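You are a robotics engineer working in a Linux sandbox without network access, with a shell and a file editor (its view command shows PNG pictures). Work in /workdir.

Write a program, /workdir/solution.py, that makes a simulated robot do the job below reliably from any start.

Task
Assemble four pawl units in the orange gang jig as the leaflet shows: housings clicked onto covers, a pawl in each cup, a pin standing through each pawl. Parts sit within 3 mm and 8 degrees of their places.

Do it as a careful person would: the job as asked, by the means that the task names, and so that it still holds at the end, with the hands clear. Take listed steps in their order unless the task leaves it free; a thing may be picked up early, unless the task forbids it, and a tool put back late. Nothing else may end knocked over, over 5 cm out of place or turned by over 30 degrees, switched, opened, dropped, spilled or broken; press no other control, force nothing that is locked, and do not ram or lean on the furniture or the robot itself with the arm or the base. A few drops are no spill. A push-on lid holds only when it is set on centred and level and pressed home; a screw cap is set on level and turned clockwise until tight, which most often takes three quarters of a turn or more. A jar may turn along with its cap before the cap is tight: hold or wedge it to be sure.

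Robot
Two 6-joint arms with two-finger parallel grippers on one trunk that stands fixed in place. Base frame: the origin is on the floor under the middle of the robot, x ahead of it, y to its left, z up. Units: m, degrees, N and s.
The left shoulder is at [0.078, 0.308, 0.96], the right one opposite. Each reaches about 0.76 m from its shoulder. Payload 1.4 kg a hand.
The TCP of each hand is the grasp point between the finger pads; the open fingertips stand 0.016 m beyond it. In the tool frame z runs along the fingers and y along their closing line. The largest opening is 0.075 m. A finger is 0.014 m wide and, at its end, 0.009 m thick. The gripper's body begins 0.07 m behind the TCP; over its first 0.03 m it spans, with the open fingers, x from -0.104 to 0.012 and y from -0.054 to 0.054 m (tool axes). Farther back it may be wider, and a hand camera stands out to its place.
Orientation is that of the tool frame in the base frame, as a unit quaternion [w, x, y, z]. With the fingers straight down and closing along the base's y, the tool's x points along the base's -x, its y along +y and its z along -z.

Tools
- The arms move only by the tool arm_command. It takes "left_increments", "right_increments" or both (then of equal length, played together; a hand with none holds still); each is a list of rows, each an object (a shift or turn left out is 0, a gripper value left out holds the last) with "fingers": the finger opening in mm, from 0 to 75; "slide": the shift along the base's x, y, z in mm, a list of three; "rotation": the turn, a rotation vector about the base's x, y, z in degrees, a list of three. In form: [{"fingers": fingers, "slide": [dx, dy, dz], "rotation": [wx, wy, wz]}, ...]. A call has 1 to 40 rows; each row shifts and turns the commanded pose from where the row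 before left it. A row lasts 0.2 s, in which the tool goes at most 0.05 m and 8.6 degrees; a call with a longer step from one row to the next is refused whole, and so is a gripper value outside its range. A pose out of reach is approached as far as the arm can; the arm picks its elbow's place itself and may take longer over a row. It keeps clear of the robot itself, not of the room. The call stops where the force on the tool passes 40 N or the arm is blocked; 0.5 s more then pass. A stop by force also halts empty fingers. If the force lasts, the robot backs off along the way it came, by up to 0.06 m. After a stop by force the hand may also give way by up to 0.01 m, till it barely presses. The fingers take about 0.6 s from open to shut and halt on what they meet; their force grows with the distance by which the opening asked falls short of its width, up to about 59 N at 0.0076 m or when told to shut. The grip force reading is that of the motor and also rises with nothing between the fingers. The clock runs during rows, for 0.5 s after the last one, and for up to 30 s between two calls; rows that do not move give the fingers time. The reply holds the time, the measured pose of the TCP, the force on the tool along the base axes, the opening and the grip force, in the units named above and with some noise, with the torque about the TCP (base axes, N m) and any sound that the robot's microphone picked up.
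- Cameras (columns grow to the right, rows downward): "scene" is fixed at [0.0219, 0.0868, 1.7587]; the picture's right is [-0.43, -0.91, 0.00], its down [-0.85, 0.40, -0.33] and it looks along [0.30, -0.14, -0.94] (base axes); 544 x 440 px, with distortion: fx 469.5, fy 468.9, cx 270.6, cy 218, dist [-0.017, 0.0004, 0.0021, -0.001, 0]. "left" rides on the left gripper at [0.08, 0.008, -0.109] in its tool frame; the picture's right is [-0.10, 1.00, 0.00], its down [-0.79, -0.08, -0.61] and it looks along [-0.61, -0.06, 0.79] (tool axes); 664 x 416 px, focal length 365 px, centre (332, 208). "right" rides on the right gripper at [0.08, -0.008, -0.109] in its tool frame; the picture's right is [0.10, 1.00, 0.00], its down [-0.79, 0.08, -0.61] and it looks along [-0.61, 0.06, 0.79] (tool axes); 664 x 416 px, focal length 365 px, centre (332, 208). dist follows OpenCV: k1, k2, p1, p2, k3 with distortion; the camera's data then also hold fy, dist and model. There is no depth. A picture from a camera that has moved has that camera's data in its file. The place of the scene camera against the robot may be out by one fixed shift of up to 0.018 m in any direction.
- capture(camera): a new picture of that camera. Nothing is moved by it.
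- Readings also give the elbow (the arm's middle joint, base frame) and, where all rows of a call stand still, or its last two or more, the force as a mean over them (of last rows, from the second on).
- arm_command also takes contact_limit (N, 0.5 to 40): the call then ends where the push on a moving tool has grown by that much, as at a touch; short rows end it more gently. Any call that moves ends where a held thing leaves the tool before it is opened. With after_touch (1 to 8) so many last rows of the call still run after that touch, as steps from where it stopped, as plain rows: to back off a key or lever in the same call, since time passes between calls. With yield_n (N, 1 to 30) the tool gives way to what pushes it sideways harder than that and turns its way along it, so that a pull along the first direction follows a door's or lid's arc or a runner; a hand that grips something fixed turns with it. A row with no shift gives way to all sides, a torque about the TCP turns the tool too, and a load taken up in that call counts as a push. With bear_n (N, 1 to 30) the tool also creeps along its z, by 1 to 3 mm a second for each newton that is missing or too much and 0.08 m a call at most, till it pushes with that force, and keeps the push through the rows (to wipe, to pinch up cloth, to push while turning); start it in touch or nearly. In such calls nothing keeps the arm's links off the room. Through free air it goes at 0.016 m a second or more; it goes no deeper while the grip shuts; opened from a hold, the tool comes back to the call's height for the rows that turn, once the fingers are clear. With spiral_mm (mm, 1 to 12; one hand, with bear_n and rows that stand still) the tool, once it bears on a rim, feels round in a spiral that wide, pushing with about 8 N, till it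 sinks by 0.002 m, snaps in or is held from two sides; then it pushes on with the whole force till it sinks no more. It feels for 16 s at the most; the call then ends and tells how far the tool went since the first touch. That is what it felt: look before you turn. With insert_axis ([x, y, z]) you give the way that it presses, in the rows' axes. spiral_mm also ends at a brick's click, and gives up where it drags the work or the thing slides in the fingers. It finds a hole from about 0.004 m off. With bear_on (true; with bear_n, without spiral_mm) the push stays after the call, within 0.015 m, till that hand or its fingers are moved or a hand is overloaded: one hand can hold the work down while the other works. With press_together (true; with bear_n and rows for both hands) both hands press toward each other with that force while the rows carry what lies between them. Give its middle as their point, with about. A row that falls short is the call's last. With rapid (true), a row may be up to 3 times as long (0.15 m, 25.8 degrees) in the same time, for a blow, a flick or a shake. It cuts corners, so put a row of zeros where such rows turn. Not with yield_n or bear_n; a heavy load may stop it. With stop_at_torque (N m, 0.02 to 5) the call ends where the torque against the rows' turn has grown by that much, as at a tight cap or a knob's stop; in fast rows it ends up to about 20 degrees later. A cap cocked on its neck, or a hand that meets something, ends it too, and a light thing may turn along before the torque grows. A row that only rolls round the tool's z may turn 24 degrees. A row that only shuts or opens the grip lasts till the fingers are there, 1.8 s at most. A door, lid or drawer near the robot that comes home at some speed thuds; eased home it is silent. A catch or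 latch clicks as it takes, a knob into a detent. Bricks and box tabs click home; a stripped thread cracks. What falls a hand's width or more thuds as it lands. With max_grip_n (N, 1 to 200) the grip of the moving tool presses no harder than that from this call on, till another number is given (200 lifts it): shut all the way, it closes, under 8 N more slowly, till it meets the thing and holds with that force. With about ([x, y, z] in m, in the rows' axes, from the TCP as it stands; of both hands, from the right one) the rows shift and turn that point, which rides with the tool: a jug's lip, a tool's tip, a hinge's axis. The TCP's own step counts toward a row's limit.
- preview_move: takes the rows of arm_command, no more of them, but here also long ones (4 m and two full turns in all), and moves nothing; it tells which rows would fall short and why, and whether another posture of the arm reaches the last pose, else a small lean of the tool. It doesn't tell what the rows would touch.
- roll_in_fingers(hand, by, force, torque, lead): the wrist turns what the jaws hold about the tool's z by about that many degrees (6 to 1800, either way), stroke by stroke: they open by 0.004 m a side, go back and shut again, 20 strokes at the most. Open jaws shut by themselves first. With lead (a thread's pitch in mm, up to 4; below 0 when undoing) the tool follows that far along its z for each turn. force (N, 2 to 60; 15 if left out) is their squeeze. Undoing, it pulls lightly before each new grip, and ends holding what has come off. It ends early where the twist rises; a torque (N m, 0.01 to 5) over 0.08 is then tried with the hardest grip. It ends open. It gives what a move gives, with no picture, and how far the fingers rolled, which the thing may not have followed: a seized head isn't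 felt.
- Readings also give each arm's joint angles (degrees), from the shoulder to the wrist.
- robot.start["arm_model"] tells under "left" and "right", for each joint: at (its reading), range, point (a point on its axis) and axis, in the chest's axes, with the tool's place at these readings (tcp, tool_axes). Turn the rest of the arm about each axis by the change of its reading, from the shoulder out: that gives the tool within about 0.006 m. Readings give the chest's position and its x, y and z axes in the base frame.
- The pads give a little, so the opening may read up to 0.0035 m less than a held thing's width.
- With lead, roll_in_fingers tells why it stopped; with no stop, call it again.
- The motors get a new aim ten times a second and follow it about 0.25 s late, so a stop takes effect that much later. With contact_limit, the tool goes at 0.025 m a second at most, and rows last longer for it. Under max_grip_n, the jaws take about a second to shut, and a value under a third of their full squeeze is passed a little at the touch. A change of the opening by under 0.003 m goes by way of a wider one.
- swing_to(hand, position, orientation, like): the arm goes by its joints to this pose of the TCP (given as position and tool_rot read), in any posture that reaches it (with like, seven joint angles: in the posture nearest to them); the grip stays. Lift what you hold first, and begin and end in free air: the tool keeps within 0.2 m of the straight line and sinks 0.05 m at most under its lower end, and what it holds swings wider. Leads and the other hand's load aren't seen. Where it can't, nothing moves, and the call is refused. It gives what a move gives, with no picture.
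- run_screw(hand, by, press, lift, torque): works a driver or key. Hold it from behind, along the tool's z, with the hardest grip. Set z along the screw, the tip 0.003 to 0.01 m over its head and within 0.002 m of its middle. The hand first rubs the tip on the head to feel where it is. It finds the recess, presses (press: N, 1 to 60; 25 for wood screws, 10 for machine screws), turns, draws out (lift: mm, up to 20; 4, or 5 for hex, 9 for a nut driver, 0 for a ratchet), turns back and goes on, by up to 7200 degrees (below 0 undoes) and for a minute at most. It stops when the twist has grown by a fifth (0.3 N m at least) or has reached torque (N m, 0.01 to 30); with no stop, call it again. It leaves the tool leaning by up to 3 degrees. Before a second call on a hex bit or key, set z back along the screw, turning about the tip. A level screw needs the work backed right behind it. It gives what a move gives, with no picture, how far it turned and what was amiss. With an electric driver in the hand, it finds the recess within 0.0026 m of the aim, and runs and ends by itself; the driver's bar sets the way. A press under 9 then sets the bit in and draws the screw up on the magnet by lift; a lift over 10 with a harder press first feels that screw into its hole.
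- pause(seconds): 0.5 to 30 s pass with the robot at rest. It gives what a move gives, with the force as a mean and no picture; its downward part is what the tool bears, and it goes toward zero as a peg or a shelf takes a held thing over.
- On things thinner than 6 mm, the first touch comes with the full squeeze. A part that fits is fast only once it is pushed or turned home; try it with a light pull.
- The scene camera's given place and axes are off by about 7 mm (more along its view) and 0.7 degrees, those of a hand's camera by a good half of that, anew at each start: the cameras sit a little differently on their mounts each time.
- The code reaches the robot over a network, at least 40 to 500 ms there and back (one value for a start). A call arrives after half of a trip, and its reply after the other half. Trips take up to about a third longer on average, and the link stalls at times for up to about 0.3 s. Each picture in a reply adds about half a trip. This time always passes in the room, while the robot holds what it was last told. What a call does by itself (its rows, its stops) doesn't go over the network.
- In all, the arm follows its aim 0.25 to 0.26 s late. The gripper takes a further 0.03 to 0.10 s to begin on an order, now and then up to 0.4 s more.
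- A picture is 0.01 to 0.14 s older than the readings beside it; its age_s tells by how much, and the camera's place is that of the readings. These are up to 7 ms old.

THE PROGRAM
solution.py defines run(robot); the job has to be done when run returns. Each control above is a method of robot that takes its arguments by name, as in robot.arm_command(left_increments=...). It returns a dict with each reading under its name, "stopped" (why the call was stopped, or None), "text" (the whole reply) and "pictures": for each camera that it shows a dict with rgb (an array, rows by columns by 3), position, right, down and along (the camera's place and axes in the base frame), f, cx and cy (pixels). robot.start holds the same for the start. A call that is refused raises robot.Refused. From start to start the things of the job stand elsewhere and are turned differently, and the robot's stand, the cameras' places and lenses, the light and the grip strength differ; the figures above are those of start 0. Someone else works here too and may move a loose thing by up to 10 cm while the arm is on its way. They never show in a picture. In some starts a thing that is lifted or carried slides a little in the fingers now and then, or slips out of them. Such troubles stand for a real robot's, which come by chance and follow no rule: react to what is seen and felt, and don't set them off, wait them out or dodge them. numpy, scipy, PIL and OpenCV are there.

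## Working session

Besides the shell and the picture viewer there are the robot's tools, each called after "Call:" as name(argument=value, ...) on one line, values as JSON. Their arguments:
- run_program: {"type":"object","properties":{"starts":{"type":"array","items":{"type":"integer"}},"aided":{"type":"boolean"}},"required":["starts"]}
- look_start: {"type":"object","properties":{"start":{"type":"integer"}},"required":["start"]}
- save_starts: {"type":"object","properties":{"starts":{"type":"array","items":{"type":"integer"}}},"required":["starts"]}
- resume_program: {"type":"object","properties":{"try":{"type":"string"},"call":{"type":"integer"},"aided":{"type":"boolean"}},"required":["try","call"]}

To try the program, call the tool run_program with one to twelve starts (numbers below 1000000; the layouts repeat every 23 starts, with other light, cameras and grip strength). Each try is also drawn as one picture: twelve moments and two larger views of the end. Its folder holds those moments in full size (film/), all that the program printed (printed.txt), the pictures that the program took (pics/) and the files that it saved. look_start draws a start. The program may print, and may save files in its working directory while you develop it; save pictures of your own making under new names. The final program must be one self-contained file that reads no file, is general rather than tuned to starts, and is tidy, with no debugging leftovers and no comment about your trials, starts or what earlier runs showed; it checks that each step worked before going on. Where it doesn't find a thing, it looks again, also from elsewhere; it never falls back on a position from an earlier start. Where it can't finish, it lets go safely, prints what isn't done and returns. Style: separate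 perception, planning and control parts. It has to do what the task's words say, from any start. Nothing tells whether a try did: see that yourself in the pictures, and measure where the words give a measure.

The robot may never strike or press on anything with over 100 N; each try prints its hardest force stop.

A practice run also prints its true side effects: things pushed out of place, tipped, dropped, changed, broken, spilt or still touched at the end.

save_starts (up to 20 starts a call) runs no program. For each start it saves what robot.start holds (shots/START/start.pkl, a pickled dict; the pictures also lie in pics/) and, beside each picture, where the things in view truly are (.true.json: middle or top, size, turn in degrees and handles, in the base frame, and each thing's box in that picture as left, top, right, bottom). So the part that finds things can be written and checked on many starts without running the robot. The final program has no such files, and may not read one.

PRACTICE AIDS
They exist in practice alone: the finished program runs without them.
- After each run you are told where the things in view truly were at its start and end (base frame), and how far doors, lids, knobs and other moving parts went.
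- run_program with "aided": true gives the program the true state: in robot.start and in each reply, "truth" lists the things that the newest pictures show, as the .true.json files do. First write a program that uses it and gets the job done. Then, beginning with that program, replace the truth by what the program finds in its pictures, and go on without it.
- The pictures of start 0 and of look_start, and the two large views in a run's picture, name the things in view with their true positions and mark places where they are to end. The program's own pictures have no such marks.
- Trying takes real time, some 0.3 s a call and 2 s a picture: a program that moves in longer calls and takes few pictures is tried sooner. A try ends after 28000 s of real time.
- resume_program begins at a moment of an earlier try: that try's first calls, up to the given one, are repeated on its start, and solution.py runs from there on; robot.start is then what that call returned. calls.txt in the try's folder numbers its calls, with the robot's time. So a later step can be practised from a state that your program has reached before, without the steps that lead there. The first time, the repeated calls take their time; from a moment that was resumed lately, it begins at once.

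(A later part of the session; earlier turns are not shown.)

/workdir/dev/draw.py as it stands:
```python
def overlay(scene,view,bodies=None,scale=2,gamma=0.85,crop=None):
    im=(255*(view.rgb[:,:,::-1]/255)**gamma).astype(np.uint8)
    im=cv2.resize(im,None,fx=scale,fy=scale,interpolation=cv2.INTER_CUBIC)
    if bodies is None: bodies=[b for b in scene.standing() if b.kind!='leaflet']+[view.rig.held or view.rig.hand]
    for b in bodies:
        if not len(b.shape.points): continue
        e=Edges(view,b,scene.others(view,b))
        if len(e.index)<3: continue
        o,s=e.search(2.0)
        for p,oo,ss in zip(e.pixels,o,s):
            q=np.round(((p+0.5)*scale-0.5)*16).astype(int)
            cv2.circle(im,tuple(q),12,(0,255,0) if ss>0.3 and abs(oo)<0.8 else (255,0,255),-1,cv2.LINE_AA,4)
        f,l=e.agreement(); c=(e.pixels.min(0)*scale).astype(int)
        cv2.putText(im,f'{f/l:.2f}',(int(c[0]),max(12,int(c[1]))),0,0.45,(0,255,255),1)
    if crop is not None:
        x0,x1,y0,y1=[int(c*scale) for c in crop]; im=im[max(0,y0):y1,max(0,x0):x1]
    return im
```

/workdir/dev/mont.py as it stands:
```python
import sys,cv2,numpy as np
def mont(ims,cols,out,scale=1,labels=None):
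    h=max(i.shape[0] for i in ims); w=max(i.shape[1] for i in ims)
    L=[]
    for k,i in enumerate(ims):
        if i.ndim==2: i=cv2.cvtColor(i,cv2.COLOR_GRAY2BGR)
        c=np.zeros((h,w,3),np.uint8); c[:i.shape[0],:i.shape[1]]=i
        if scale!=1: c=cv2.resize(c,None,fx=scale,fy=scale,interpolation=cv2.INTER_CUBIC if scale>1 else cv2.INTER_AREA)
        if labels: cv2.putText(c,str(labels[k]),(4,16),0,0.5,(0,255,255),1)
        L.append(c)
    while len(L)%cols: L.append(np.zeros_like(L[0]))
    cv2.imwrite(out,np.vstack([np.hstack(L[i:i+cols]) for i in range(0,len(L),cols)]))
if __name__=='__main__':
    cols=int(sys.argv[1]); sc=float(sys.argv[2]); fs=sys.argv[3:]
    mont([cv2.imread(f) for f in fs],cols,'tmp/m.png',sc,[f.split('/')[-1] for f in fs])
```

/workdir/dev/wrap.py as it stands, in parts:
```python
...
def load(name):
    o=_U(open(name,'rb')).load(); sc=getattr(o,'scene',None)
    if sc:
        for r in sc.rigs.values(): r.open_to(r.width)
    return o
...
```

```bash
cd /workdir && cat src/e_scene.py src/f_small.py
```

```text
class Scene:
    """All that is known of the table and of the two hands."""

    def __init__(self, start):
        self.belief, self.bodies, self.views = Belief(), [], []
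        self.rigs = {side: Rig(self.belief, start, side) for side in SIDES}

    def all(self, *kinds):
        return [body for body in self.bodies if body.kind in kinds]

    def one(self, kind):
        return next(iter(self.all(kind)), None)

    def standing(self):
        return [body for body in self.bodies if not body.carrier]

    def others(self, view, body):
        """The bodies that may hide this one in a view, or show behind it."""
        carried = (view.rig.hand, view.rig.held) if body.carrier else ()
        return [other for other in (*carried, *self.standing()) if other not in (body, None) and other.kind != "leaflet"]

    def put(self, body, frame, noise, parents=()):
        """Gives a body a new pose, whose error hangs on those of the parents."""
        body.pose = frame
        self.belief.tie(body, noise, parents)
        if body not in self.bodies:
            self.bodies.append(body)

    def put_on(self, body, support, relative, noise):
        self.put(body, support.pose @ relative, noise, [(support, adjoint(inv(relative)))])

    def put_seen(self, body, frame, view, noise):
        """Enters a body at the height of `frame` on the sight line from a view."""
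        to_world = np.kron(np.eye(2), frame[:3, :3])
        ray = frame[:3, 3] - view.pose[:3, 3]
        level = np.diag([1.0, 1, 1, 0, 0, 1])
        level[:3, 2] -= ray / ray[2]
        self.put(body, frame, to_world.T @ noise @ to_world,
                 [(view, to_world.T @ level @ to_world @ adjoint(inv(frame) @ view.pose))])

    def forget(self, body):
        self.bodies.remove(body)
        self.belief.drop(body)

    def bench(self):
        """The near right and far left corner of the bench; a cautious guess while the rack is unknown."""
        rack = self.one("rack")
        return np.add(BENCH, rack.pose[:2, 3]) if rack else np.array([(300, -450), (900, 450)])

    def grab(self, rig, body, grasp):
        """Moves a body into the hand, whose pads have centred it and squared it up."""
        frame, pinch = inv(rig.camera()) @ body.pose @ grasp.pose @ inv(grasp.settled), grasp.pinch
        parents = [(node, -adjoint(inv(frame)) @ matrix) for node, matrix in rig.camera_parents()]
        self.put(body, frame, np.zeros((6, 6)), [(body, np.eye(6)), *parents])
        body.carrier, rig.held, rig.grasp, rig.sureness = rig.side, body, grasp, 1.0
        self.stir(rig, (0.3, 2, 0.2), (2, 1.5, 2.5))
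        self.belief.loosen(body, spread(0, (0, 0, 4 * (body.kind == "pawl"))))
        in_hand = inv(rig.hand.pose) @ body.pose
        closing = in_hand[1, :3]
        square = np.array([AHEAD, LEFT] if abs(closing[2]) > 0.7 else [UP])
        rows = np.vstack([np.r_[closing, np.cross(pinch, closing)], np.c_[0 * square, np.cross(square, closing)]])
        self.belief.measure([body, rig.hand], np.c_[rows, -rows @ adjoint(inv(in_hand))],
                            -np.r_[apply(in_hand, pinch)[1], square @ closing], [0.2] + [0.8 * DEG] * len(square))

    def stir(self, rig, shift, angle):
        """Allows that the held body has moved by so much, in the tool's axes, about where it is pinched."""
        body = rig.held
        lever = adjoint(pose(rig.grasp.pinch, (inv(body.pose) @ rig.hand.pose)[:3, :3]))
        self.belief.loosen(body, lever @ spread(shift, angle) @ lever.T)

    def let_go(self, rig, shift, angle):
        """Leaves the held body where the hand has it, give or take so much."""
        body, rig.held = rig.held, None
        parents = [(node, adjoint(inv(body.pose)) @ matrix) for node, matrix in rig.camera_parents()]
        self.put(body, rig.camera() @ body.pose, spread(shift, angle), [(body, np.eye(6)), *parents])
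        body.carrier = None

    def observe(self, side, picture):
        """Takes a picture in: first the fingers or what they hold, then all that stands in view."""
        rig = self.rigs[side]
        rig.follow(camera_pose(picture) @ inv(rig.mount))
        view = View(picture, rig)
        self.belief.tie(view, spread(0.1, 0.02), rig.camera_parents())
        self.views.append(view)
        if len(self.views) > 16:
            self.belief.drop(self.views.pop(0))
        if rig.held:
            self.track_load(view)
        else:
            self.track_hand(view)
        view.mask_out([body for body in (rig.hand, rig.held) if body])
        self.track(view, [body for body in self.standing() if worth_tracking(view, body)])
        return view

    def track(self, view, bodies):
        """Fits bodies to a view, leaving out those that the picture doesn't bear out."""
        while bodies:
            fit = Fit(self, [view], bodies)
            view.scores.update({body: (fit.shares[body], fit.lengths[body]) for body in bodies})
            kept = [body for body in bodies if fit.shares[body] > body.least_share]
            if not any(fit.lengths[body] for body in bodies if body not in kept):
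                fit.commit()
                break
            bodies = kept
        for body, (share, length) in view.scores.items():
            if length > (50 if body.small else 130):
                body.misses = body.misses + 1 if share < body.least_share else 0

    def track_hand(self, view):
        """Fits the fingers; while their place is open to doubt, from several starting points."""
        rig, hand = view.rig, view.rig.hand
        self.belief.fade(rig.bloom, np.r_[np.ones(len(CUES)), 0], 0.6)
        doubt = np.sqrt(np.diag(self.belief.of(hand))[:2])
        shifts = grid((-1, 0, 1), (-1, 0, 1)) * doubt if doubt.min() > 1 else np.zeros((1, 2))
        fit = max((Fit(self, [view], [hand], np.r_[np.zeros(6), shift]) for shift in shifts),
                  key=lambda fit: fit.shares[hand])
        view.scores[hand] = fit.shares[hand], fit.lengths[hand]
        if fit.shares[hand] > 0.62:
            fit.commit()

    def track_load(self, view):
        """Fits what the hand holds; where that fits badly, tries whether it has slid or turned in the fingers."""
        rig, body = view.rig, view.rig.held
        start, cov, pinch = body.pose, self.belief.cov.copy(), pose(rig.grasp.pinch)
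        closing = (inv(start) @ rig.hand.pose)[:3, 1]

        def tried(shift, spin=0, swing=0):
            body.pose, self.belief.cov = start, cov.copy()
            self.stir(rig, (shift, shift / 8, shift), (shift, 4 * shift, shift))
            body.pose = start @ pinch @ pose(rotation=rot(swing * DEG * closing) @ turn(UP, spin * DEG)) @ inv(pinch)
            self.belief.loosen(body, spread(0, (0, 0, 5 * shift * (body.kind == "pawl"))))
            fit = Fit(self, [view], [body])
            return fit.shares[body] - shift / 20 - abs(swing) / 300, fit, body.pose, self.belief.cov

        trials = [tried(0)]
        if trials[0][0] < 0.9 * rig.sureness:
            trials.append(tried(0.7))
        if max(trial[0] for trial in trials) < max(0.75 * rig.sureness, 0.45):
            spins = range(-45, 46, 15) if body.kind == "pawl" else [0]
            swings = [0] if body.kind == "pin" else (-16, 0, 16)
            trials += [tried(1.5, spin, swing) for spin, swing in grid(spins, swings)]
        length = trials[0][1].lengths[body]
        _, fit, frame, best_cov = max(trials, key=lambda trial: trial[0] * min(trial[1].lengths[body], length))
        view.scores[body] = fit.shares[body], fit.lengths[body]
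        body.pose, self.belief.cov = start, cov
        if fit.shares[body] > 0.45:
            body.pose, self.belief.cov = frame, best_cov
            fit.commit()
            rig.sureness = (rig.sureness + fit.shares[body]) / 2

    def adopt(self, views, guesses, least_share, least_length):
        """Enters the best of some guesses (kind, pose, noise) at one new body, if the views bear it out."""
        def tried(kind, frame, noise):
            body = Body(kind, frame)
            self.put_seen(body, frame, views[-1], noise)
            return body, Fit(self, views, [body])

        merits = []
        for guess in guesses:
            body, fit = tried(*guess)
            good = fit.shares[body] > least_share and fit.lengths[body] > least_length
            merits.append(good * fit.shares[body] * fit.lengths[body] ** 0.25)
            self.forget(body)
        if max(merits, default=0) == 0:
            return None
        body, fit = tried(*guesses[np.argmax(merits)])
        fit.commit()
        views[-1].scores[body] = fit.shares[body], fit.lengths[body]
        return body


def worth_tracking(view, body):
    middle = apply(inv(view.pose), body.middle)
    reach = 260 if body.small else 520
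    return body.kind != "leaflet" and not body.buried and 20 < middle[2] and np.linalg.norm(middle) < reach + body.shape.radius \
        and view.inside(view.pixels(middle), -body.shape.radius * view.focal / middle[2])


def outline_field(views, material, height, cell):
    """The directions in which a material begins, on a level plane, and the plane's points."""
    xs, ys = np.arange(130, 860, cell), np.arange(-680, 680, cell)
    points = np.stack([*np.meshgrid(xs, ys, indexing="ij"), np.full((len(xs), len(ys)), height)], -1)
    total, count = 0, 0
    for view in views:
        pixels = view.project(points)
        seen = view.shows(pixels) & (np.linalg.norm(points - view.pose[:3, 3], axis=-1) < 640)
        level = sample(view.material(material), pixels)
        slope = np.stack([ndimage.gaussian_filter(level, 1.2, order=order) for order in ((1, 0), (0, 1))], -1)
        total = total + slope / (np.linalg.norm(slope, axis=-1, keepdims=True) + 0.04) * seen[..., None]
        count = count + seen
    return (total / np.maximum(count, 1)[..., None]).astype(np.float32), points


def find_outlines(views, kind, material, height, cell, yaws, least):
    """Yields places where the pictures show a shape's outline, best first, each as its likeliest poses."""
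    field, points = outline_field(views, material, height, cell)
    shape = shape_of(kind)
    rim = shape.rim & (shape.cues == material) & (np.abs(shape.points[:, 2] - height) < 7)
    half = int(np.linalg.norm(shape.points[rim, :2], axis=1).max() / cell) + 2
    padded, scores = np.pad(field, ((half, half), (half, half), (0, 0))), []
    for rotation in turn(UP, yaws * DEG):
        stencil = np.zeros((2 * half + 1, 2 * half + 1, 2), np.float32)
        cells = np.round(shape.points[rim] @ rotation[:2].T / cell).astype(int) + half
        np.add.at(stencil, tuple(cells.T), -shape.first[rim] @ rotation[:2].T * shape.length[rim, None])
        scores.append(cv2.matchTemplate(padded, stencil, cv2.TM_CCORR) / shape.length[rim].sum())
    scores = np.array(scores)
    for _ in range(6):
        if scores.max() < least:
            return
        place = np.unravel_index(scores.argmax(), scores.shape)[1:]
        near = np.linalg.norm(points - points[place], axis=-1) < 45
        local, frames = scores[:, near], []
        for _ in range(2):
            k, cell_index = np.unravel_index(local.argmax(), local.shape)
            frames.append(flat_pose(*points[near][cell_index, :2], 0, yaws[k]))
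            local[np.abs((yaws - yaws[k] + 180) % 360 - 180) < 25] = -1
        scores[:, near] = -1
        yield frames


def is_taken(scene, point, margin):
    """Whether a point on the table lies near the middle of a known shell, or under a fixture."""
    return any(np.linalg.norm((body.middle - point)[:2]) < 45 for body in scene.all("cover", "housing")
               if not body.carrier) or \
        any(body.shape.distance(apply(inv(body.pose), point)) < margin
            for body in scene.all("jig", "strip", "rack", "leaflet"))


def discover(scene, view):
    """Looks in one view for the fixtures, covers and housings that are still unknown."""
    def on_table(shift, angle):
        return spread((shift, shift, 0.2), (0.15, 0.15, angle))

    if not scene.one("jig"):
        for frames in find_outlines([view], "jig", "orange", PLATE, 6, np.arange(-45, 45, 5), 0.4):
            guesses = [("jig", frames[0] @ flat_pose(0, 0, 0, yaw), on_table(6, 3)) for yaw in (0, 90, 180, 270)]
            if scene.adopt([view], guesses, 0.6, 900):
                break
    if not (scene.one("strip") and scene.one("rack")):
        for frames in find_outlines([view], "strip", "blue", 7, 3, np.arange(-90, 90, 4), 0.55):
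            if not is_taken(scene, frames[0][:3, 3], 30):
                scene.adopt([view], [(kind, frames[0], on_table(4, 3)) for kind in ("strip", "rack")
                                     if not scene.one(kind)], 0.6, 200)
    if len(scene.all("cover", "housing")) < 2 * len(STATIONS):
        for like, height, least in (("cover", 17, 0.55), ("housing", 9, 0.3)):
            for frames in find_outlines([view], like, "white", height, 2.5, np.arange(-180, 180, 10), least):
                if not is_taken(scene, frames[0][:3, 3], 15):
                    scene.adopt([view], [(kind, frame, on_table(4, 6))
                                         for kind in ("cover", "housing") for frame in frames], 0.65, 130)


def discover_leaflet(scene, views):
    for frames in find_outlines(views, "leaflet", "white", 1, 5, np.arange(-30, 31, 3), 0.35):
        if frames[0][0, 3] > 450:
            scene.put(Body("leaflet", frames[0]), frames[0], spread(5, 2))
            return


def dark_spots(scene, views, centre, reach):
    """Points around `centre` that look dark in every view that shows them, likeliest first."""
    points = np.stack(np.meshgrid(*(centre[k] + np.arange(-reach, reach, 2.0) for k in (0, 1)),
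                                  centre[2] + np.arange(-6, 11, 4), indexing="ij"), -1)
    points = points.reshape(len(points), -1, 3)
    votes, count = 0, 0
    for view in views:
        pixels = view.project(points)
        seen = view.shows(pixels)
        votes = votes + seen * np.log(sample(cv2.GaussianBlur(view.material("grey"), (0, 0), 5), pixels) + 0.05)
        count = count + seen
    darkness = np.exp(votes / np.maximum(count, 1)) * (count >= 2)
    points, darkness = points[darkness > 0.45], darkness[darkness > 0.45]
    for body in scene.standing():
        local = apply(inv(body.pose), points)
        if body.kind in ("strip", "rack"):
            darkness[np.hypot(local[:, 0] - BOLT[0], np.abs(local[:, 1]) - BOLT[1]) < 5] = 0
        else:
            distances = body.shape.distance(local)
            darkness *= (distances > (5 if body.kind == "pawl" else 1)) * np.where(distances < 12, 0.6, 1)
    while darkness.any():
        spot = points[darkness.argmax()]
        darkness[np.linalg.norm(points - spot, axis=1) < 9] = 0
        yield spot


def tangent_planes(view, spot):
    """Outward normals of the planes through the camera that touch the dark blob at a spot."""
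    centre, radius = view.project(spot), 14 * view.focal / apply(inv(view.pose), spot)[2]
    rows, columns = np.indices(view.clear.shape)
    near = np.hypot(columns - centre[0], rows - centre[1]) < radius
    labels = ndimage.label(near & view.clear & (view.material("grey") > 0.5))[0]
    label = view.shows(centre) and labels[int(centre[1]), int(centre[0])]
    if not label:
        return np.zeros((0, 3))
    blob, directions = np.argwhere(labels == label)[:, ::-1], circle(0, 0, 1)
    touches = blob[(blob @ directions.T).argmax(0)] + 0.5 * directions
    normals = np.c_[directions, -((touches - view.centre) * directions).sum(1) / view.focal]
    return unit(normals[view.shows(touches + 2 * directions)]) @ view.pose[:3, :3].T


@functools.cache
def all_rotations():
    heights = np.linspace(1, -1, 330)
    leans = turn(UP, 2.39996 * np.arange(330)) @ turn(LEFT, np.arccos(heights))
    return (leans[:, None] @ turn(UP, np.arange(0, 360, 10) * DEG)).reshape(-1, 3, 3)


def pawl_poses(views, spot, count=7):
    """The distinct poses of a pawl whose silhouettes best fill the dark blobs at a spot."""
    planes = [tangent_planes(view, spot) for view in views]
    if sum(len(normals) > 10 for normals in planes) < 2:
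        return []
    normals = np.vstack(planes)
    levels = np.concatenate([own @ (view.pose[:3, 3] - spot) for own, view in zip(planes, views)])
    rotations, corners = all_rotations(), shape_of("pawl").corners
    corners = corners[ConvexHull(corners).vertices]
    gaps = levels - functools.reduce(np.maximum, (rotations @ corner @ normals.T for corner in corners))
    rows, weights = np.c_[normals, np.ones(len(normals))], np.ones_like(gaps)
    for _ in range(3):
        normal_matrix = (weights @ (rows[:, :, None] * rows[:, None]).reshape(-1, 16)).reshape(-1, 4, 4)
        shifts = np.linalg.solve(normal_matrix + np.diag([0.01, 0.01, 0.01, 5]), ((weights * gaps) @ rows)[..., None])
        weights = 1 / (1 + (gaps - shifts[..., 0] @ rows.T) ** 2 / 0.5)
    merit, frames = weights.mean(1), []
    while len(frames) < count and merit.max() > 0.55:
        best = merit.argmax()
        frames.append(pose(spot + shifts[best, :3, 0], rotations[best]))
        merit[(rotations * rotations[best]).sum((1, 2)) > 1 + 2 * np.cos(30 * DEG)] = 0
    return frames


def discover_pawls(scene, views, centre, reach):
    """Enters the unknown pawls that some close views show around a point."""
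    if len(views) < 2:
        return []
    found = []
    for spot in itertools.islice(dark_spots(scene, views, centre, reach), 14):
        if len(scene.all("pawl")) >= len(STATIONS) or any(np.linalg.norm(p.middle - spot) < 11 for p in found):
            continue
        rough = scene.adopt(views, [("pawl", frame, spread(1, 7)) for frame in pawl_poses(views, spot)], 0.45, 100)
        if rough:
            scene.forget(rough)
            pawl = scene.adopt(views, [("pawl", rough.pose @ flat_pose(0, 0, 0, spin), spread(0.8, 7))
                                       for spin in (0, 120, 240)], 0.7, 100)
            if pawl and any(np.linalg.norm(p.middle - pawl.middle) < 6 for p in scene.all("pawl") if p is not pawl):
                scene.forget(pawl)
            elif pawl:
                settle_flat(scene, pawl)
                found.append(pawl)
    return found


def discover_pins(scene, views):
    """Enters the unknown pins that some close views show standing in the rack."""
    for frame in scene.one("rack").pose @ pose(grid([0], SLOTS, [RACK_FLOOR])):
        if views and all(apart(pin.pose, frame)[0] > 10 for pin in scene.all("pin")):
            scene.adopt(views, [("pin", frame, spread(0.4, (1.5, 1.5, 0)))], 0.3, 40)


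def dropped_poses(kind, frame, seat):
    """Groups of guesses, likelier first, at how a part has come to rest that was let go at `frame` over its seat."""
    relative = inv(seat) @ frame
    x, y, yaw = *relative[:2, 3], yaw_of(relative)
    leans = [turn(UP, way * DEG) @ turn(LEFT, lean * DEG) @ turn(UP, (yaw - way) * DEG)
             for way, lean in grid(range(0, 360, 30), (16, 33))]
    if kind == "pawl":
        corners = shape_of(kind).corners
        groups = [[flat_pose(x / 2, y / 2, 0, yaw + spin) for spin in (0, -14, 14)],
                  [flat_pose(0, 0, 0, yaw + spin) for spin in range(0, 360, 20)]
                  + [pose(-2 * lean[:, 2] * (1, 1, 0) - (corners @ lean[2]).min() * UP, lean) for lean in leans]]
    elif kind == "pin":
        floor = SEATS["pawl"] - SEATS["pin"]
        groups = [[np.eye(4), flat_pose(x, y, floor)], [pose(floor * UP - 6 * lean[:, 2] * (1, 1, 0), lean) for lean in leans]]
    else:
        groups = [[relative, np.eye(4)], [flat_pose(x, y, z, yaw + spin) for z, spin in grid((0, 6, 12, 20), (-12, 0, 12))]]
    return [seat @ np.array(group) for group in groups]


def settle_flat(scene, body):
    """Takes a body that looks nearly level to be level, and one that is nearly on the table to be on it."""
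    if tilt_of(body.pose) < 9:
        up = body.pose[2, :3]
        scene.belief.measure([body], np.eye(6)[3:5], np.cross(UP, up)[:2], np.full(2, DEG))
        if abs(body.pose[2, 3]) < 2:
            scene.belief.measure([body], np.r_[up, 0, 0, 0][None], -body.pose[2:3, 3], [0.15])
```

```bash
cd /workdir && cat tmp/ld.py dev/wrap.py dev/hooks.py dev/x4.py mk.sh lg.sh ov.sh ed.py; ls shots | tr '\n' ' '; ls shots/0 shots/0/pics; ls runs | tail -30
```

```text
exec(open('/workdir/dev/lib.py').read())
import os; os.chdir('/workdir/tmp')
exec(open('/workdir/dev/wrap.py').read())
SAVE=False
def grow(sc):
    for r in sc.rigs.values():
        if r.bloom.size<len(CUES):
            old=r.bloom.values; sc.belief.drop(r.bloom); r.bloom=Values(np.r_[old,np.zeros(len(CUES)-len(old))]); sc.belief.tie(r.bloom,0.3**2*np.eye(len(CUES)))

# ---- development wrapper ----
import pickle,time,os,traceback,copyreg
np.set_printoptions(precision=2,suppress=True,linewidth=200)
_log=open('log.txt','w')
_N={'calls':0,'pics':0,'t':0.0,'truth':None,'robot':None}
def log(*a): print(f"[{_N['calls']} {_N['t']:.0f}s]",*a,file=_log,flush=True)
class Spy:
    def __init__(s,r): _N['robot']=r; s.start=r.start; s.Refused=r.Refused
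    def __getstate__(s): return {}
    def __setstate__(s,d):
        r=_N['robot']
        if r: s.start=r.start; s.Refused=r.Refused
    def __getattr__(s,k):
        if k.startswith('__'): raise AttributeError(k)
        f=getattr(_N['robot'],k)
        def g(**kw):
            r=f(**kw); _N['calls']+=1; _N['t']=r.get('time',_N['t']); _N.setdefault('last',{}).update(r)
            if r.get('truth'): _N['truth']=r['truth']
            if k!='capture':
                t=r['text']
                if r['stopped'] or any(w in t.lower() for w in('click','thud','short','sound','heard','crack')) or 'bear_n' in kw: log('TEXT',r['stopped'],'|',' / '.join(l for l in t.split('\n') if not l.startswith(('left_','right_','chest','time'))))
            return r
        return g
_obs=Scene.observe
def _observe(s,side,pic):
    t=time.process_time(); rig=s.rigs[side]; pre=rig.camera(); v=_obs(s,side,pic); _N['pics']+=1; n=_N['calls']
    log('look',side,f'{time.process_time()-t:.1f}s','shift',np.round(apart(pre,v.pose),2),' '.join(f'{b.kind[:3]}{x[0]:.2f}/{x[1]:.0f}' for b,x in v.scores.items() if x[1]))
    if SAVE:
        os.makedirs('ov',exist_ok=True); cv2.imwrite(f'ov/{n:04d}.jpg',overlay(s,v)[:660],[1,88])
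    return v
Scene.observe=_observe
_mv=Arm.move
def _move(s,tool,*a,**k):
    p0=s.rig.tool()[:3,3]; r=_mv(s,tool,*a,**k); T=s.rig.tool()
    log('move',s.side[0],tool[:3,3].round(1),'by',round(float(np.linalg.norm(p0-tool[:3,3])),1),'err',(T-tool)[:3,3],'rot',rotvec(T@inv(tool))/DEG,'F',r[s.side+'_wrist_force'],'w',round(s.rig.width,1))
    return r
Arm.move=_move
View.__getstate__=lambda s:{**vars(s),'images':{},'rgb':s.rgb.astype(np.uint8)}
View.__setstate__=lambda s,d:vars(s).update({**d,'rgb':d['rgb'].astype(np.float32)})
Body.__getstate__=lambda s:{k:v for k,v in vars(s).items() if k!='shape'}
def _bs(s,d): vars(s).update(d); s.shape=shape_of(d['kind'])
Body.__setstate__=_bs
class _P(pickle.Pickler):
    def persistent_id(s,o):
        if isinstance(o,type) and globals().get(o.__name__) is o and o.__module__==Scene.__module__: return o.__name__
    def reducer_override(s,o):
        if type(o).__module__==Scene.__module__ and not isinstance(o,(type,tuple,BaseException)) and not callable(o):
            return copyreg._reconstructor,(type(o),object,None),o.__getstate__()
        return NotImplemented
class _U(pickle.Unpickler):
    def persistent_load(s,n): return globals()[n]
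def dump(o,name):
    with open(name,'wb') as f: _P(f).dump(o)
def load(name):
    o=_U(open(name,'rb')).load(); sc=getattr(o,'scene',None)
    if sc:
        for r in sc.rigs.values(): r.open_to(r.width)
    return o
def show(sc):
    for b in sc.bodies: log(' ',b.kind,b.middle.round(1),'z0',round(b.pose[2,3],2),'yaw',round(np.degrees(np.arctan2(b.pose[1,0],b.pose[0,0])),1),'tilt',round(float(tilt_of(b.pose)),1),b.carrier or '')
_cmd=Arm.command; _raw=open('raw.pkl','wb')
def _command(s,rows,**o):
    aim=s.aim; r=_cmd(s,rows,**o)
    pickle.dump(dict(n=_N['calls'],t=r['time'],side=s.side,aim=aim,rows=len(rows),fing=[x['fingers'] for x in rows if 'fingers' in x],read=tool_pose(r,s.side),F=r[s.side+'_wrist_force'],T=r[s.side+'_wrist_torque'],qa=r[s.side+'_joint angles'],q=s.rig.joints,qc=s.rig.chain.posture(aim),held=s.rig.held and s.rig.held.kind,terms=s.lag.terms.copy(),tag=_N.get('tag')),_raw); _raw.flush()
    return r
Arm.command=_command
SAVE=True
def tru(name,near):
    c=[t for t in _N['truth'] or [] if name in t['name']]
    if c:
        t=min(c,key=lambda t:np.linalg.norm(np.array(t['centre'])*1000-(0,0,740)-near)); log('   TRUE',t['name'],np.array(t['centre'])*1000-(0,0,740),t['yaw'],t['tilt'],np.array(t['foot_top_z'])*1000-740)
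def hook(cls,name,after,before=None):
    f=getattr(cls,name)
    def g(*a,**k):
        b=before(*a,**k) if before else None
        r=f(*a,**k)
        if after: after(b,r,*a,**k)
        return r
    setattr(cls,name,g)
def fmt(x): return f"{x[:3,3].round(1)} yaw {yaw_of(x):.1f} tilt {float(tilt_of(x)):.1f}"
hook(Arm,'creep',lambda b,r,s,tool,pt,*a:log('creep',r,'n',_N['calls']-b[0],'from',b[1].round(1),'to',(apply(s.rig.tool(),pt)-apply(tool,pt)).round(1)),lambda s,tool,pt,*a:(_N['calls'],apply(s.rig.tool(),pt)-apply(tool,pt)))
def _inh(arm,mv): return (to_twist(inv(mv.grasp.settled)@inv(arm.rig.held.pose)@arm.rig.hand.pose)*[1,1,1,57.3,57.3,57.3]).round(1)
hook(Handler,'grip',lambda b,arm,s,part,mv,*a:log('GRIPPED w',round(arm.rig.width,1),_inh(arm,mv)),
     lambda s,part,mv,*a:log('GRIP',part.kind,fmt(part.pose),mv.side,mv.direct,'w',round(mv.grasp.width),'tip',apply(mv.grasp.settled,FINGERTIP*UP).round(1),'roll',round(apart(mv.grasp.pose,mv.grasp.settled)[1]),'goal',fmt(mv.goal),'lean',round(180-float(tilt_of(part.pose@mv.grasp.pose))),round(180-float(tilt_of(mv.goal@mv.grasp.settled)))))
hook(Handler,'pick',lambda b,arm,s,part,mv,*a:log('PICKED',part.kind,'w',round(arm.rig.width,1),'inhand',_inh(arm,mv)))
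hook(Handler,'sink',lambda b,r,s,arm,place,*a:log('DOWN',fmt(inv(place)@load_pose(arm.rig)),'inhand',foot_of(arm.rig).round(1),'w',round(arm.rig.width,1)))
hook(Handler,'shove',None,lambda s,p,st:log('SHOVE',fmt(p.pose),st.side,st.edge,'lean',round(180-float(tilt_of(st.start))),(st.end-st.start)[:3,3]))
hook(Lookout,'lose',None,lambda s,p:log('LOSE',p.kind,p.middle))
hook(Lookout,'search_around',lambda b,r,s,k,pl:log('SEARCHED',k,pl.round(),[fmt(p.pose) for p in s.scene.all(k) if p not in b]),lambda s,k,pl:s.scene.all(k))
hook(Lookout,'survey',lambda b,r,s:(log('SURVEYED'),show(s.scene)))
def _ex(b,part,s,p0,st,*a):
    v=s.scene.views[-1]; log('EXAMINED',part.kind,st,fmt(inv(s.seat(part.kind,st))@part.pose),np.round(v.scores.get(part,(0,0)),2),s.faults(part,st)*1); tru(part.kind,part.middle)
    os.makedirs('ov',exist_ok=True); cv2.imwrite(f'ov/{_N["calls"]:04d}.jpg',overlay(s.scene,v)[:660],[1,88])
hook(Job,'examine',_ex)
hook(Job,'advance',None,lambda s,k:dump(s,f'ck{_N["calls"]}.pkl') if k in('pawl','pin') or _N['calls']<60 else 0)
hook(Arm,'fingers',lambda b,r,s,w,**k:log('fingers',round(w,1),round(s.rig.width,1),'jitter',(apply(s.rig.tool(),20*UP)-b).round(1)),lambda s,w,**k:apply(s.rig.tool(),20*UP))
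hook(Handler,'press',lambda b,r,s,arm:log('PRESSED',arm.snaps-b),lambda s,arm:arm.snaps)
_ad=Scene.adopt
def _adopt(s,views,guesses,*a):
    r=_ad(s,views,guesses,*a)
    if guesses and guesses[0][0] in('pin','pawl'): log('adopt',guesses[0][0],len(views),len(guesses),r and (fmt(r.pose),np.round(views[-1].scores[r],2)))
    return r
Scene.adopt=_adopt
hook(Trouble,'__init__',None,lambda s,*a:log('TROUBLE',*a))
def run(robot):
    J=Job(Spy(robot))
    try: J.run()
    except Exception: traceback.print_exc()
    show(J.scene); dump(J,'state.pkl')
#!/bin/bash
# mk.sh [experiment]: build solution.py; with an experiment file, add the development wrapper
cd /workdir; cat src/*.py > solution.py
if [ -n "$1" ]; then cat dev/draw.py dev/wrap.py dev/hooks.py "$@" >> solution.py; fi
python3 -m py_compile solution.py && wc -l solution.py
#!/bin/bash
# lg.sh RUN FROM TO : log lines by call number
awk -v a=$2 -v b=${3:-99999} '{n=substr($1,2)+0; if(n>=a&&n<=b) print}' runs/$1*/log.txt | sed -E 's/ +/ /g; s/\[ /[/g' | cut -c1-${W:-200}
#!/bin/bash
# ov.sh RUN cols scale n...
r=$(ls -d runs/$1*|head -1); c=$2; s=$3; shift 3; f=""; for n in "$@"; do f="$f $r/ov/$(printf %04d $n).jpg"; done
python3 dev/mont.py $c $s $f
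def sub(f,a,b):
    f='/workdir/src/'+[x for x in __import__('os').listdir('/workdir/src') if x.startswith(f)][0]
    s=open(f).read(); assert s.count(a)==1,(f,s.count(a),a); open(f,'w').write(s.replace(a,b))
def between(f,a,b,new):
    f='/workdir/src/'+[x for x in __import__('os').listdir('/workdir/src') if x.startswith(f)][0]
    s=open(f).read(); assert s.count(a)==1,(f,s.count(a),a); i=s.index(a); j=s.index(b,i+len(a)) if b else len(s); open(f,'w').write(s[:i]+new+s[j:])
0 1 10 11 12 13 14 15 16 17 18 19 2 20 21 22 23 24 3 4 46 47 5 6 7 8 9 shots/0:
pics
start.pkl

shots/0/pics:
000_left.json
000_left.png
000_left.true.json
000_right.json
000_right.png
000_right.true.json
000_scene.json
000_scene.png
000_scene.true.json
015_start12
016_start12
017_start12
018_start12
019_start12
020_start12
021_start12
022_start12
023_start12
024_start12
025_start12
026_start35
026_start46
026_start47
026_start51
027_start10
027_start18
027_start20
027_start46
028_start48
028_start50
028_start56
028_start64
028_start66
028_start70
029_start48
030_start48
030_start70
031_start70
032_start70
```

```bash
cd /workdir && python3 - <<'E'
import json
for s in (2,):
    t=json.load(open(f'shots/{s}/pics/000_scene.true.json'))
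    for x in (t if isinstance(t,list) else t['things']): print({k:v for k,v in x.items() if k not in('box',)})
E
cat dev/lib.py; cat tmp/t3.py; cat tmp/rawld.py
```

```text
{'name': 'small cover', 'centre': [0.25, -0.191, 0.75], 'size': [0.073, 0.068, 0.019], 'yaw': 7.0, 'tilt': 0, 'foot_top_z': [0.74, 0.759]}
{'name': 'hub pawl', 'centre': [0.495, 0.254, 0.761], 'size': [0.016, 0.015, 0.01], 'yaw': -90.0, 'tilt': 0, 'foot_top_z': [0.756, 0.766]}
{'name': 'pivot pin', 'centre': [0.495, -0.184, 0.76], 'size': [0.005, 0.005, 0.025], 'yaw': -90.0, 'tilt': 0, 'foot_top_z': [0.748, 0.773]}
{'name': 'small cover', 'centre': [0.283, -0.315, 0.75], 'size': [0.073, 0.068, 0.019], 'yaw': 78.0, 'tilt': 0, 'foot_top_z': [0.74, 0.759]}
{'name': 'hub pawl', 'centre': [0.496, 0.21, 0.761], 'size': [0.016, 0.015, 0.01], 'yaw': -50.0, 'tilt': 0, 'foot_top_z': [0.756, 0.766]}
{'name': 'pivot pin', 'centre': [0.495, -0.228, 0.76], 'size': [0.005, 0.005, 0.025], 'yaw': -90.0, 'tilt': 0, 'foot_top_z': [0.748, 0.773]}
{'name': 'small cover', 'centre': [0.483, -0.083, 0.75], 'size': [0.073, 0.068, 0.019], 'yaw': 86.0, 'tilt': 0, 'foot_top_z': [0.74, 0.759]}
{'name': 'hub pawl', 'centre': [0.497, 0.168, 0.761], 'size': [0.016, 0.015, 0.01], 'yaw': -10.0, 'tilt': 0, 'foot_top_z': [0.756, 0.766]}
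{'name': 'pivot pin', 'centre': [0.495, -0.272, 0.76], 'size': [0.005, 0.005, 0.025], 'yaw': -90.0, 'tilt': 0, 'foot_top_z': [0.748, 0.773]}
{'name': 'small cover', 'centre': [0.401, -0.3, 0.75], 'size': [0.073, 0.068, 0.019], 'yaw': 98.0, 'tilt': 0, 'foot_top_z': [0.74, 0.759]}
{'name': 'hub pawl', 'centre': [0.486, 0.132, 0.753], 'size': [0.016, 0.015, 0.01], 'yaw': 10.0, 'tilt': 0, 'foot_top_z': [0.748, 0.758]}
{'name': 'small housing', 'centre': [0.348, 0.326, 0.757], 'size': [0.084, 0.068, 0.034], 'yaw': -17.0, 'tilt': 0, 'foot_top_z': [0.74, 0.774]}
{'name': 'small housing', 'centre': [0.26, 0.165, 0.757], 'size': [0.084, 0.068, 0.034], 'yaw': 79.0, 'tilt': 0, 'foot_top_z': [0.74, 0.774]}
{'name': 'small housing', 'centre': [0.495, 0.015, 0.757], 'size': [0.084, 0.068, 0.034], 'yaw': -4.0, 'tilt': 0, 'foot_top_z': [0.74, 0.774]}
{'name': 'small housing', 'centre': [0.478, 0.357, 0.757], 'size': [0.084, 0.068, 0.034], 'yaw': 59.0, 'tilt': 0, 'foot_top_z': [0.74, 0.774]}
{'name': 'leaflet', 'centre': [0.667, 0.048, 0.873], 'size': [0.42, 0.193, 0.265], 'yaw': -93.0, 'tilt': 0, 'foot_top_z': [0.74, 1.005]}
import sys,pickle,os,glob,json,time
sys.path.insert(0,'/workdir/dev')
for _f in sorted(glob.glob('/workdir/src/*.py')):
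    exec(compile(open(_f).read(),_f,'exec'))
from mont import mont
np.set_printoptions(precision=2,suppress=True,linewidth=170)
exec(open('/workdir/dev/draw.py').read())
exec(open('/workdir/tmp/ld.py').read())
g=grasps_of('cover')
for ck in ('028_start48/state.pkl','028_start50/state.pkl','028_start66/state.pkl'):
    J=load('/workdir/runs/'+ck); sc=J.scene
    for p in J.loose('cover'):
        print(ck,p.pose[:3,3],yaw_of(p.pose))
        _,places,costs=J.goals(p)
        st=spare_places(sc,p); print(len(st), st[::12,:3,3].round())
        R=Router(sc,p,p.pose,places,costs,st,J.shunned)
        print(R._search(False)); R._estimate(R.stages); print(R._legs(True)); print(R._search(True), R.checked.sum(1))
        print(np.isfinite(R.costs).sum(1))
import pickle,numpy as np
def raw(run):
    out=[]
    with open(f'/workdir/runs/{run}/raw.pkl','rb') as f:
        while True:
            try: out.append(pickle.load(f))
            except EOFError: return out
```

```bash
cd /workdir && W=170 ./lg.sh 028_start64 880 | grep -v "look\|move \|creep\|fingers\|adopt" | uniq | head -150
```

```text
[882 1782s] TROUBLE the pin is not seen where it was left
[886 1801s] SEARCHED pin [299. 91. 42.] []
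[886 1801s] GRIP pin [536.1 -112.6 6.5] yaw 1.2 tilt 1.0 right True w 5 tip [0. 0. 19.5] roll 0 goal [299.5 90.7 41.8] yaw 1.5 tilt 0.4 lean 1 0
[913 1844s] GRIPPED w 3.1 [0.4 -0.2 -0.3 -1.3 1.7 0.4]
[915 1848s] PICKED pin w 3.1 inhand [0.4 -0.2 -0.4 -1.3 1.7 0.3]
[958 1908s] DOWN [0. -0.1 0. ] yaw 0.9 tilt 7.7 inhand [1.7 -0.9 36.4] w 3.8
[981 1936s] DOWN [0.1 -0.6 1.2] yaw 1.7 tilt 5.0 inhand [0.6 -0.7 36.4] w 3.8
[989 1958s] EXAMINED pin 2 [0.4 -0.3 -0.4] yaw -1.3 tilt 1.9 [0.88 59.29] [0 0 0 0]
[989 1958s] GRIP pawl [300.3 90.7 46.6] yaw 8.0 tilt 0.3 left True w 8 tip [0. 0. 6.8] roll 0 goal [300.3 90.7 47.6] yaw 1.7 tilt 0.3 lean 0 0
[1024 2026s] TEXT None | left joints allow a turn about the tool's z of: [210.0, -30.0] / heard: thud / stops so far: 1, the hardest at 40 N
[1047 2058s] GRIPPED w 6.5 [0.3 -0.1 -0.5 0. 0.7 0.1]
[1055 2074s] EXAMINED pawl 2 [0.3 -0.4 -0.5] yaw -1.7 tilt 0.9 [0.87 171.62] [0 0 0 0]
[1055 2074s] GRIP pin [537.1 -156.6 6.4] yaw 1.2 tilt 0.5 right False w 5 tip [0.3 -0.5 19.5] roll 0 goal [534.2 -24.6 7.1] yaw 30.0 tilt 0.0 lean 8 8
[1071 2107s] GRIPPED w 3.6 [-1. 0. 0.4 0.6 -0.6 -0.1]
[1073 2111s] PICKED pin w 3.6 inhand [-0.9 0. 0.3 0.6 -0.5 -0.1]
[1097 2141s] DOWN [0.3 -0.5 0.2] yaw -0.0 tilt 0.5 inhand [-1.9 0.3 36.7] w 3.6
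[1100 2146s] GRIP pin [534.6 -25. 7.3] yaw 30.0 tilt 0.6 right False w 5 tip [0.3 -0.5 19.5] roll 0 goal [534.2 -24.6 7.1] yaw 30.0 tilt 0.0 lean 8 8
[1115 2165s] GRIPPED w 3.4 [-1. -0.3 0.5 -1.7 3.6 -0.1]
[1117 2168s] PICKED pin w 3.4 inhand [-1. -0.3 0.5 -1.7 3.5 -0.2]
[1131 2185s] DOWN [0.4 0. 0.7] yaw -0.2 tilt 1.8 inhand [-3.6 -1.3 36.6] w 3.6
[1134 2190s] GRIP pin [534.9 -24.3 7.8] yaw 29.8 tilt 0.8 right False w 5 tip [0.3 -0.5 19.5] roll 0 goal [534.3 -24.6 7.1] yaw 30.0 tilt 0.0 lean 9 8
[1145 2205s] GRIPPED w 3.2 [0.1 -0. -0.4 0.3 -0.4 0.7]
[1147 2208s] PICKED pin w 3.2 inhand [0.1 -0. -0.4 0.3 -0.4 0.7]
[1164 2228s] DOWN [0.7 -0.7 0.4] yaw 0.0 tilt 0.7 inhand [-2.9 0.4 37.1] w 3.2
[1167 2233s] GRIP pin [535.4 -24.8 7.4] yaw 29.8 tilt 0.8 right False w 5 tip [0.3 0.5 19.5] roll 0 goal [534.3 -24.5 7.1] yaw -90.0 tilt 0.0 lean 9 8
[1178 2258s] GRIPPED w 3.8 [0.3 0.1 0.1 1.4 -1.8 0.3]
[1180 2261s] PICKED pin w 3.8 inhand [0.1 0.2 0. 2.3 -0.5 0.2]
[1208 2308s] DOWN [71.4 21.5 0.1] yaw 106.7 tilt 8.4 inhand [-3.4 1.6 37.1] w 3.8
[1209 2311s] TEXT None | right hand out of reach, approached as far as the arm can: row 3 (row 3: the arm can't take that pose from this posture; short by 0.005 m and 6.0
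[1211 2313s] TEXT None | right hand out of reach, approached as far as the arm can: row 1 (row 1: the arm can't take that pose from this posture; short by 0.008 m and 7.0
[1212 2314s] TEXT None | right hand out of reach, approached as far as the arm can: row 1 (row 1: the arm can't take that pose from this posture; short by 0.027 m and 0.0
[1213 2315s] TEXT None | right hand out of reach, approached as far as the arm can: row 1 (row 1: the arm can't take that pose from this posture; short by 0.005 m and 5.0
[1213 2315s] jig [376.4 126.3 26. ] z0 0.68 yaw 1.2 tilt 0.4 
[1213 2315s] rack [535.6 -90.5 7.4] z0 -1.0 yaw 1.2 tilt 0.4 
[1213 2315s] strip [526.8 349.7 9.6] z0 -0.37 yaw 1.2 tilt 0.2 
[1213 2315s] leaflet [716. 160.1 133.5] z0 0.0 yaw 6.0 tilt 0.0 
[1213 2315s] pin [-0.8 -15.2 146.1] z0 157.34 yaw -21.2 tilt 154.4 right
[1213 2315s] cover [437.3 78.3 33.6] z0 18.36 yaw 1.8 tilt 5.7 
[1213 2315s] cover [330.4 175.4 33.3] z0 18.24 yaw 0.5 tilt 2.3 
[1213 2315s] cover [332.9 74.8 35.8] z0 20.12 yaw 2.0 tilt 6.7 
[1213 2315s] cover [436.6 178. 34.3] z0 19.63 yaw 1.6 tilt 2.8 
[1213 2315s] housing [432.4 77.6 54. ] z0 36.84 yaw -1.8 tilt 0.4 
[1213 2315s] housing [430.3 177.2 54.3] z0 37.1 yaw -0.1 tilt 0.4 
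[1213 2315s] housing [328. 74.9 55.3] z0 38.1 yaw 0.5 tilt 0.4 
[1213 2315s] housing [326.2 175.3 55.1] z0 37.97 yaw 1.1 tilt 0.4 
[1213 2315s] pawl [406.9 95.4 50.6] z0 45.79 yaw -2.0 tilt 0.6 
[1213 2315s] pawl [299.3 192.4 51.4] z0 46.66 yaw 2.7 tilt 2.0 
[1213 2315s] pawl [404. 194.9 50.7] z0 45.91 yaw -1.1 tilt 1.8 
[1213 2315s] pin [405.2 95.5 52.8] z0 40.26 yaw -2.2 tilt 0.5 
[1213 2315s] pin [300.6 90.7 53.8] z0 41.3 yaw 1.1 tilt 3.6 
[1213 2315s] pawl [302.2 91.1 51.8] z0 47.06 yaw -0.8 tilt 1.0 
```

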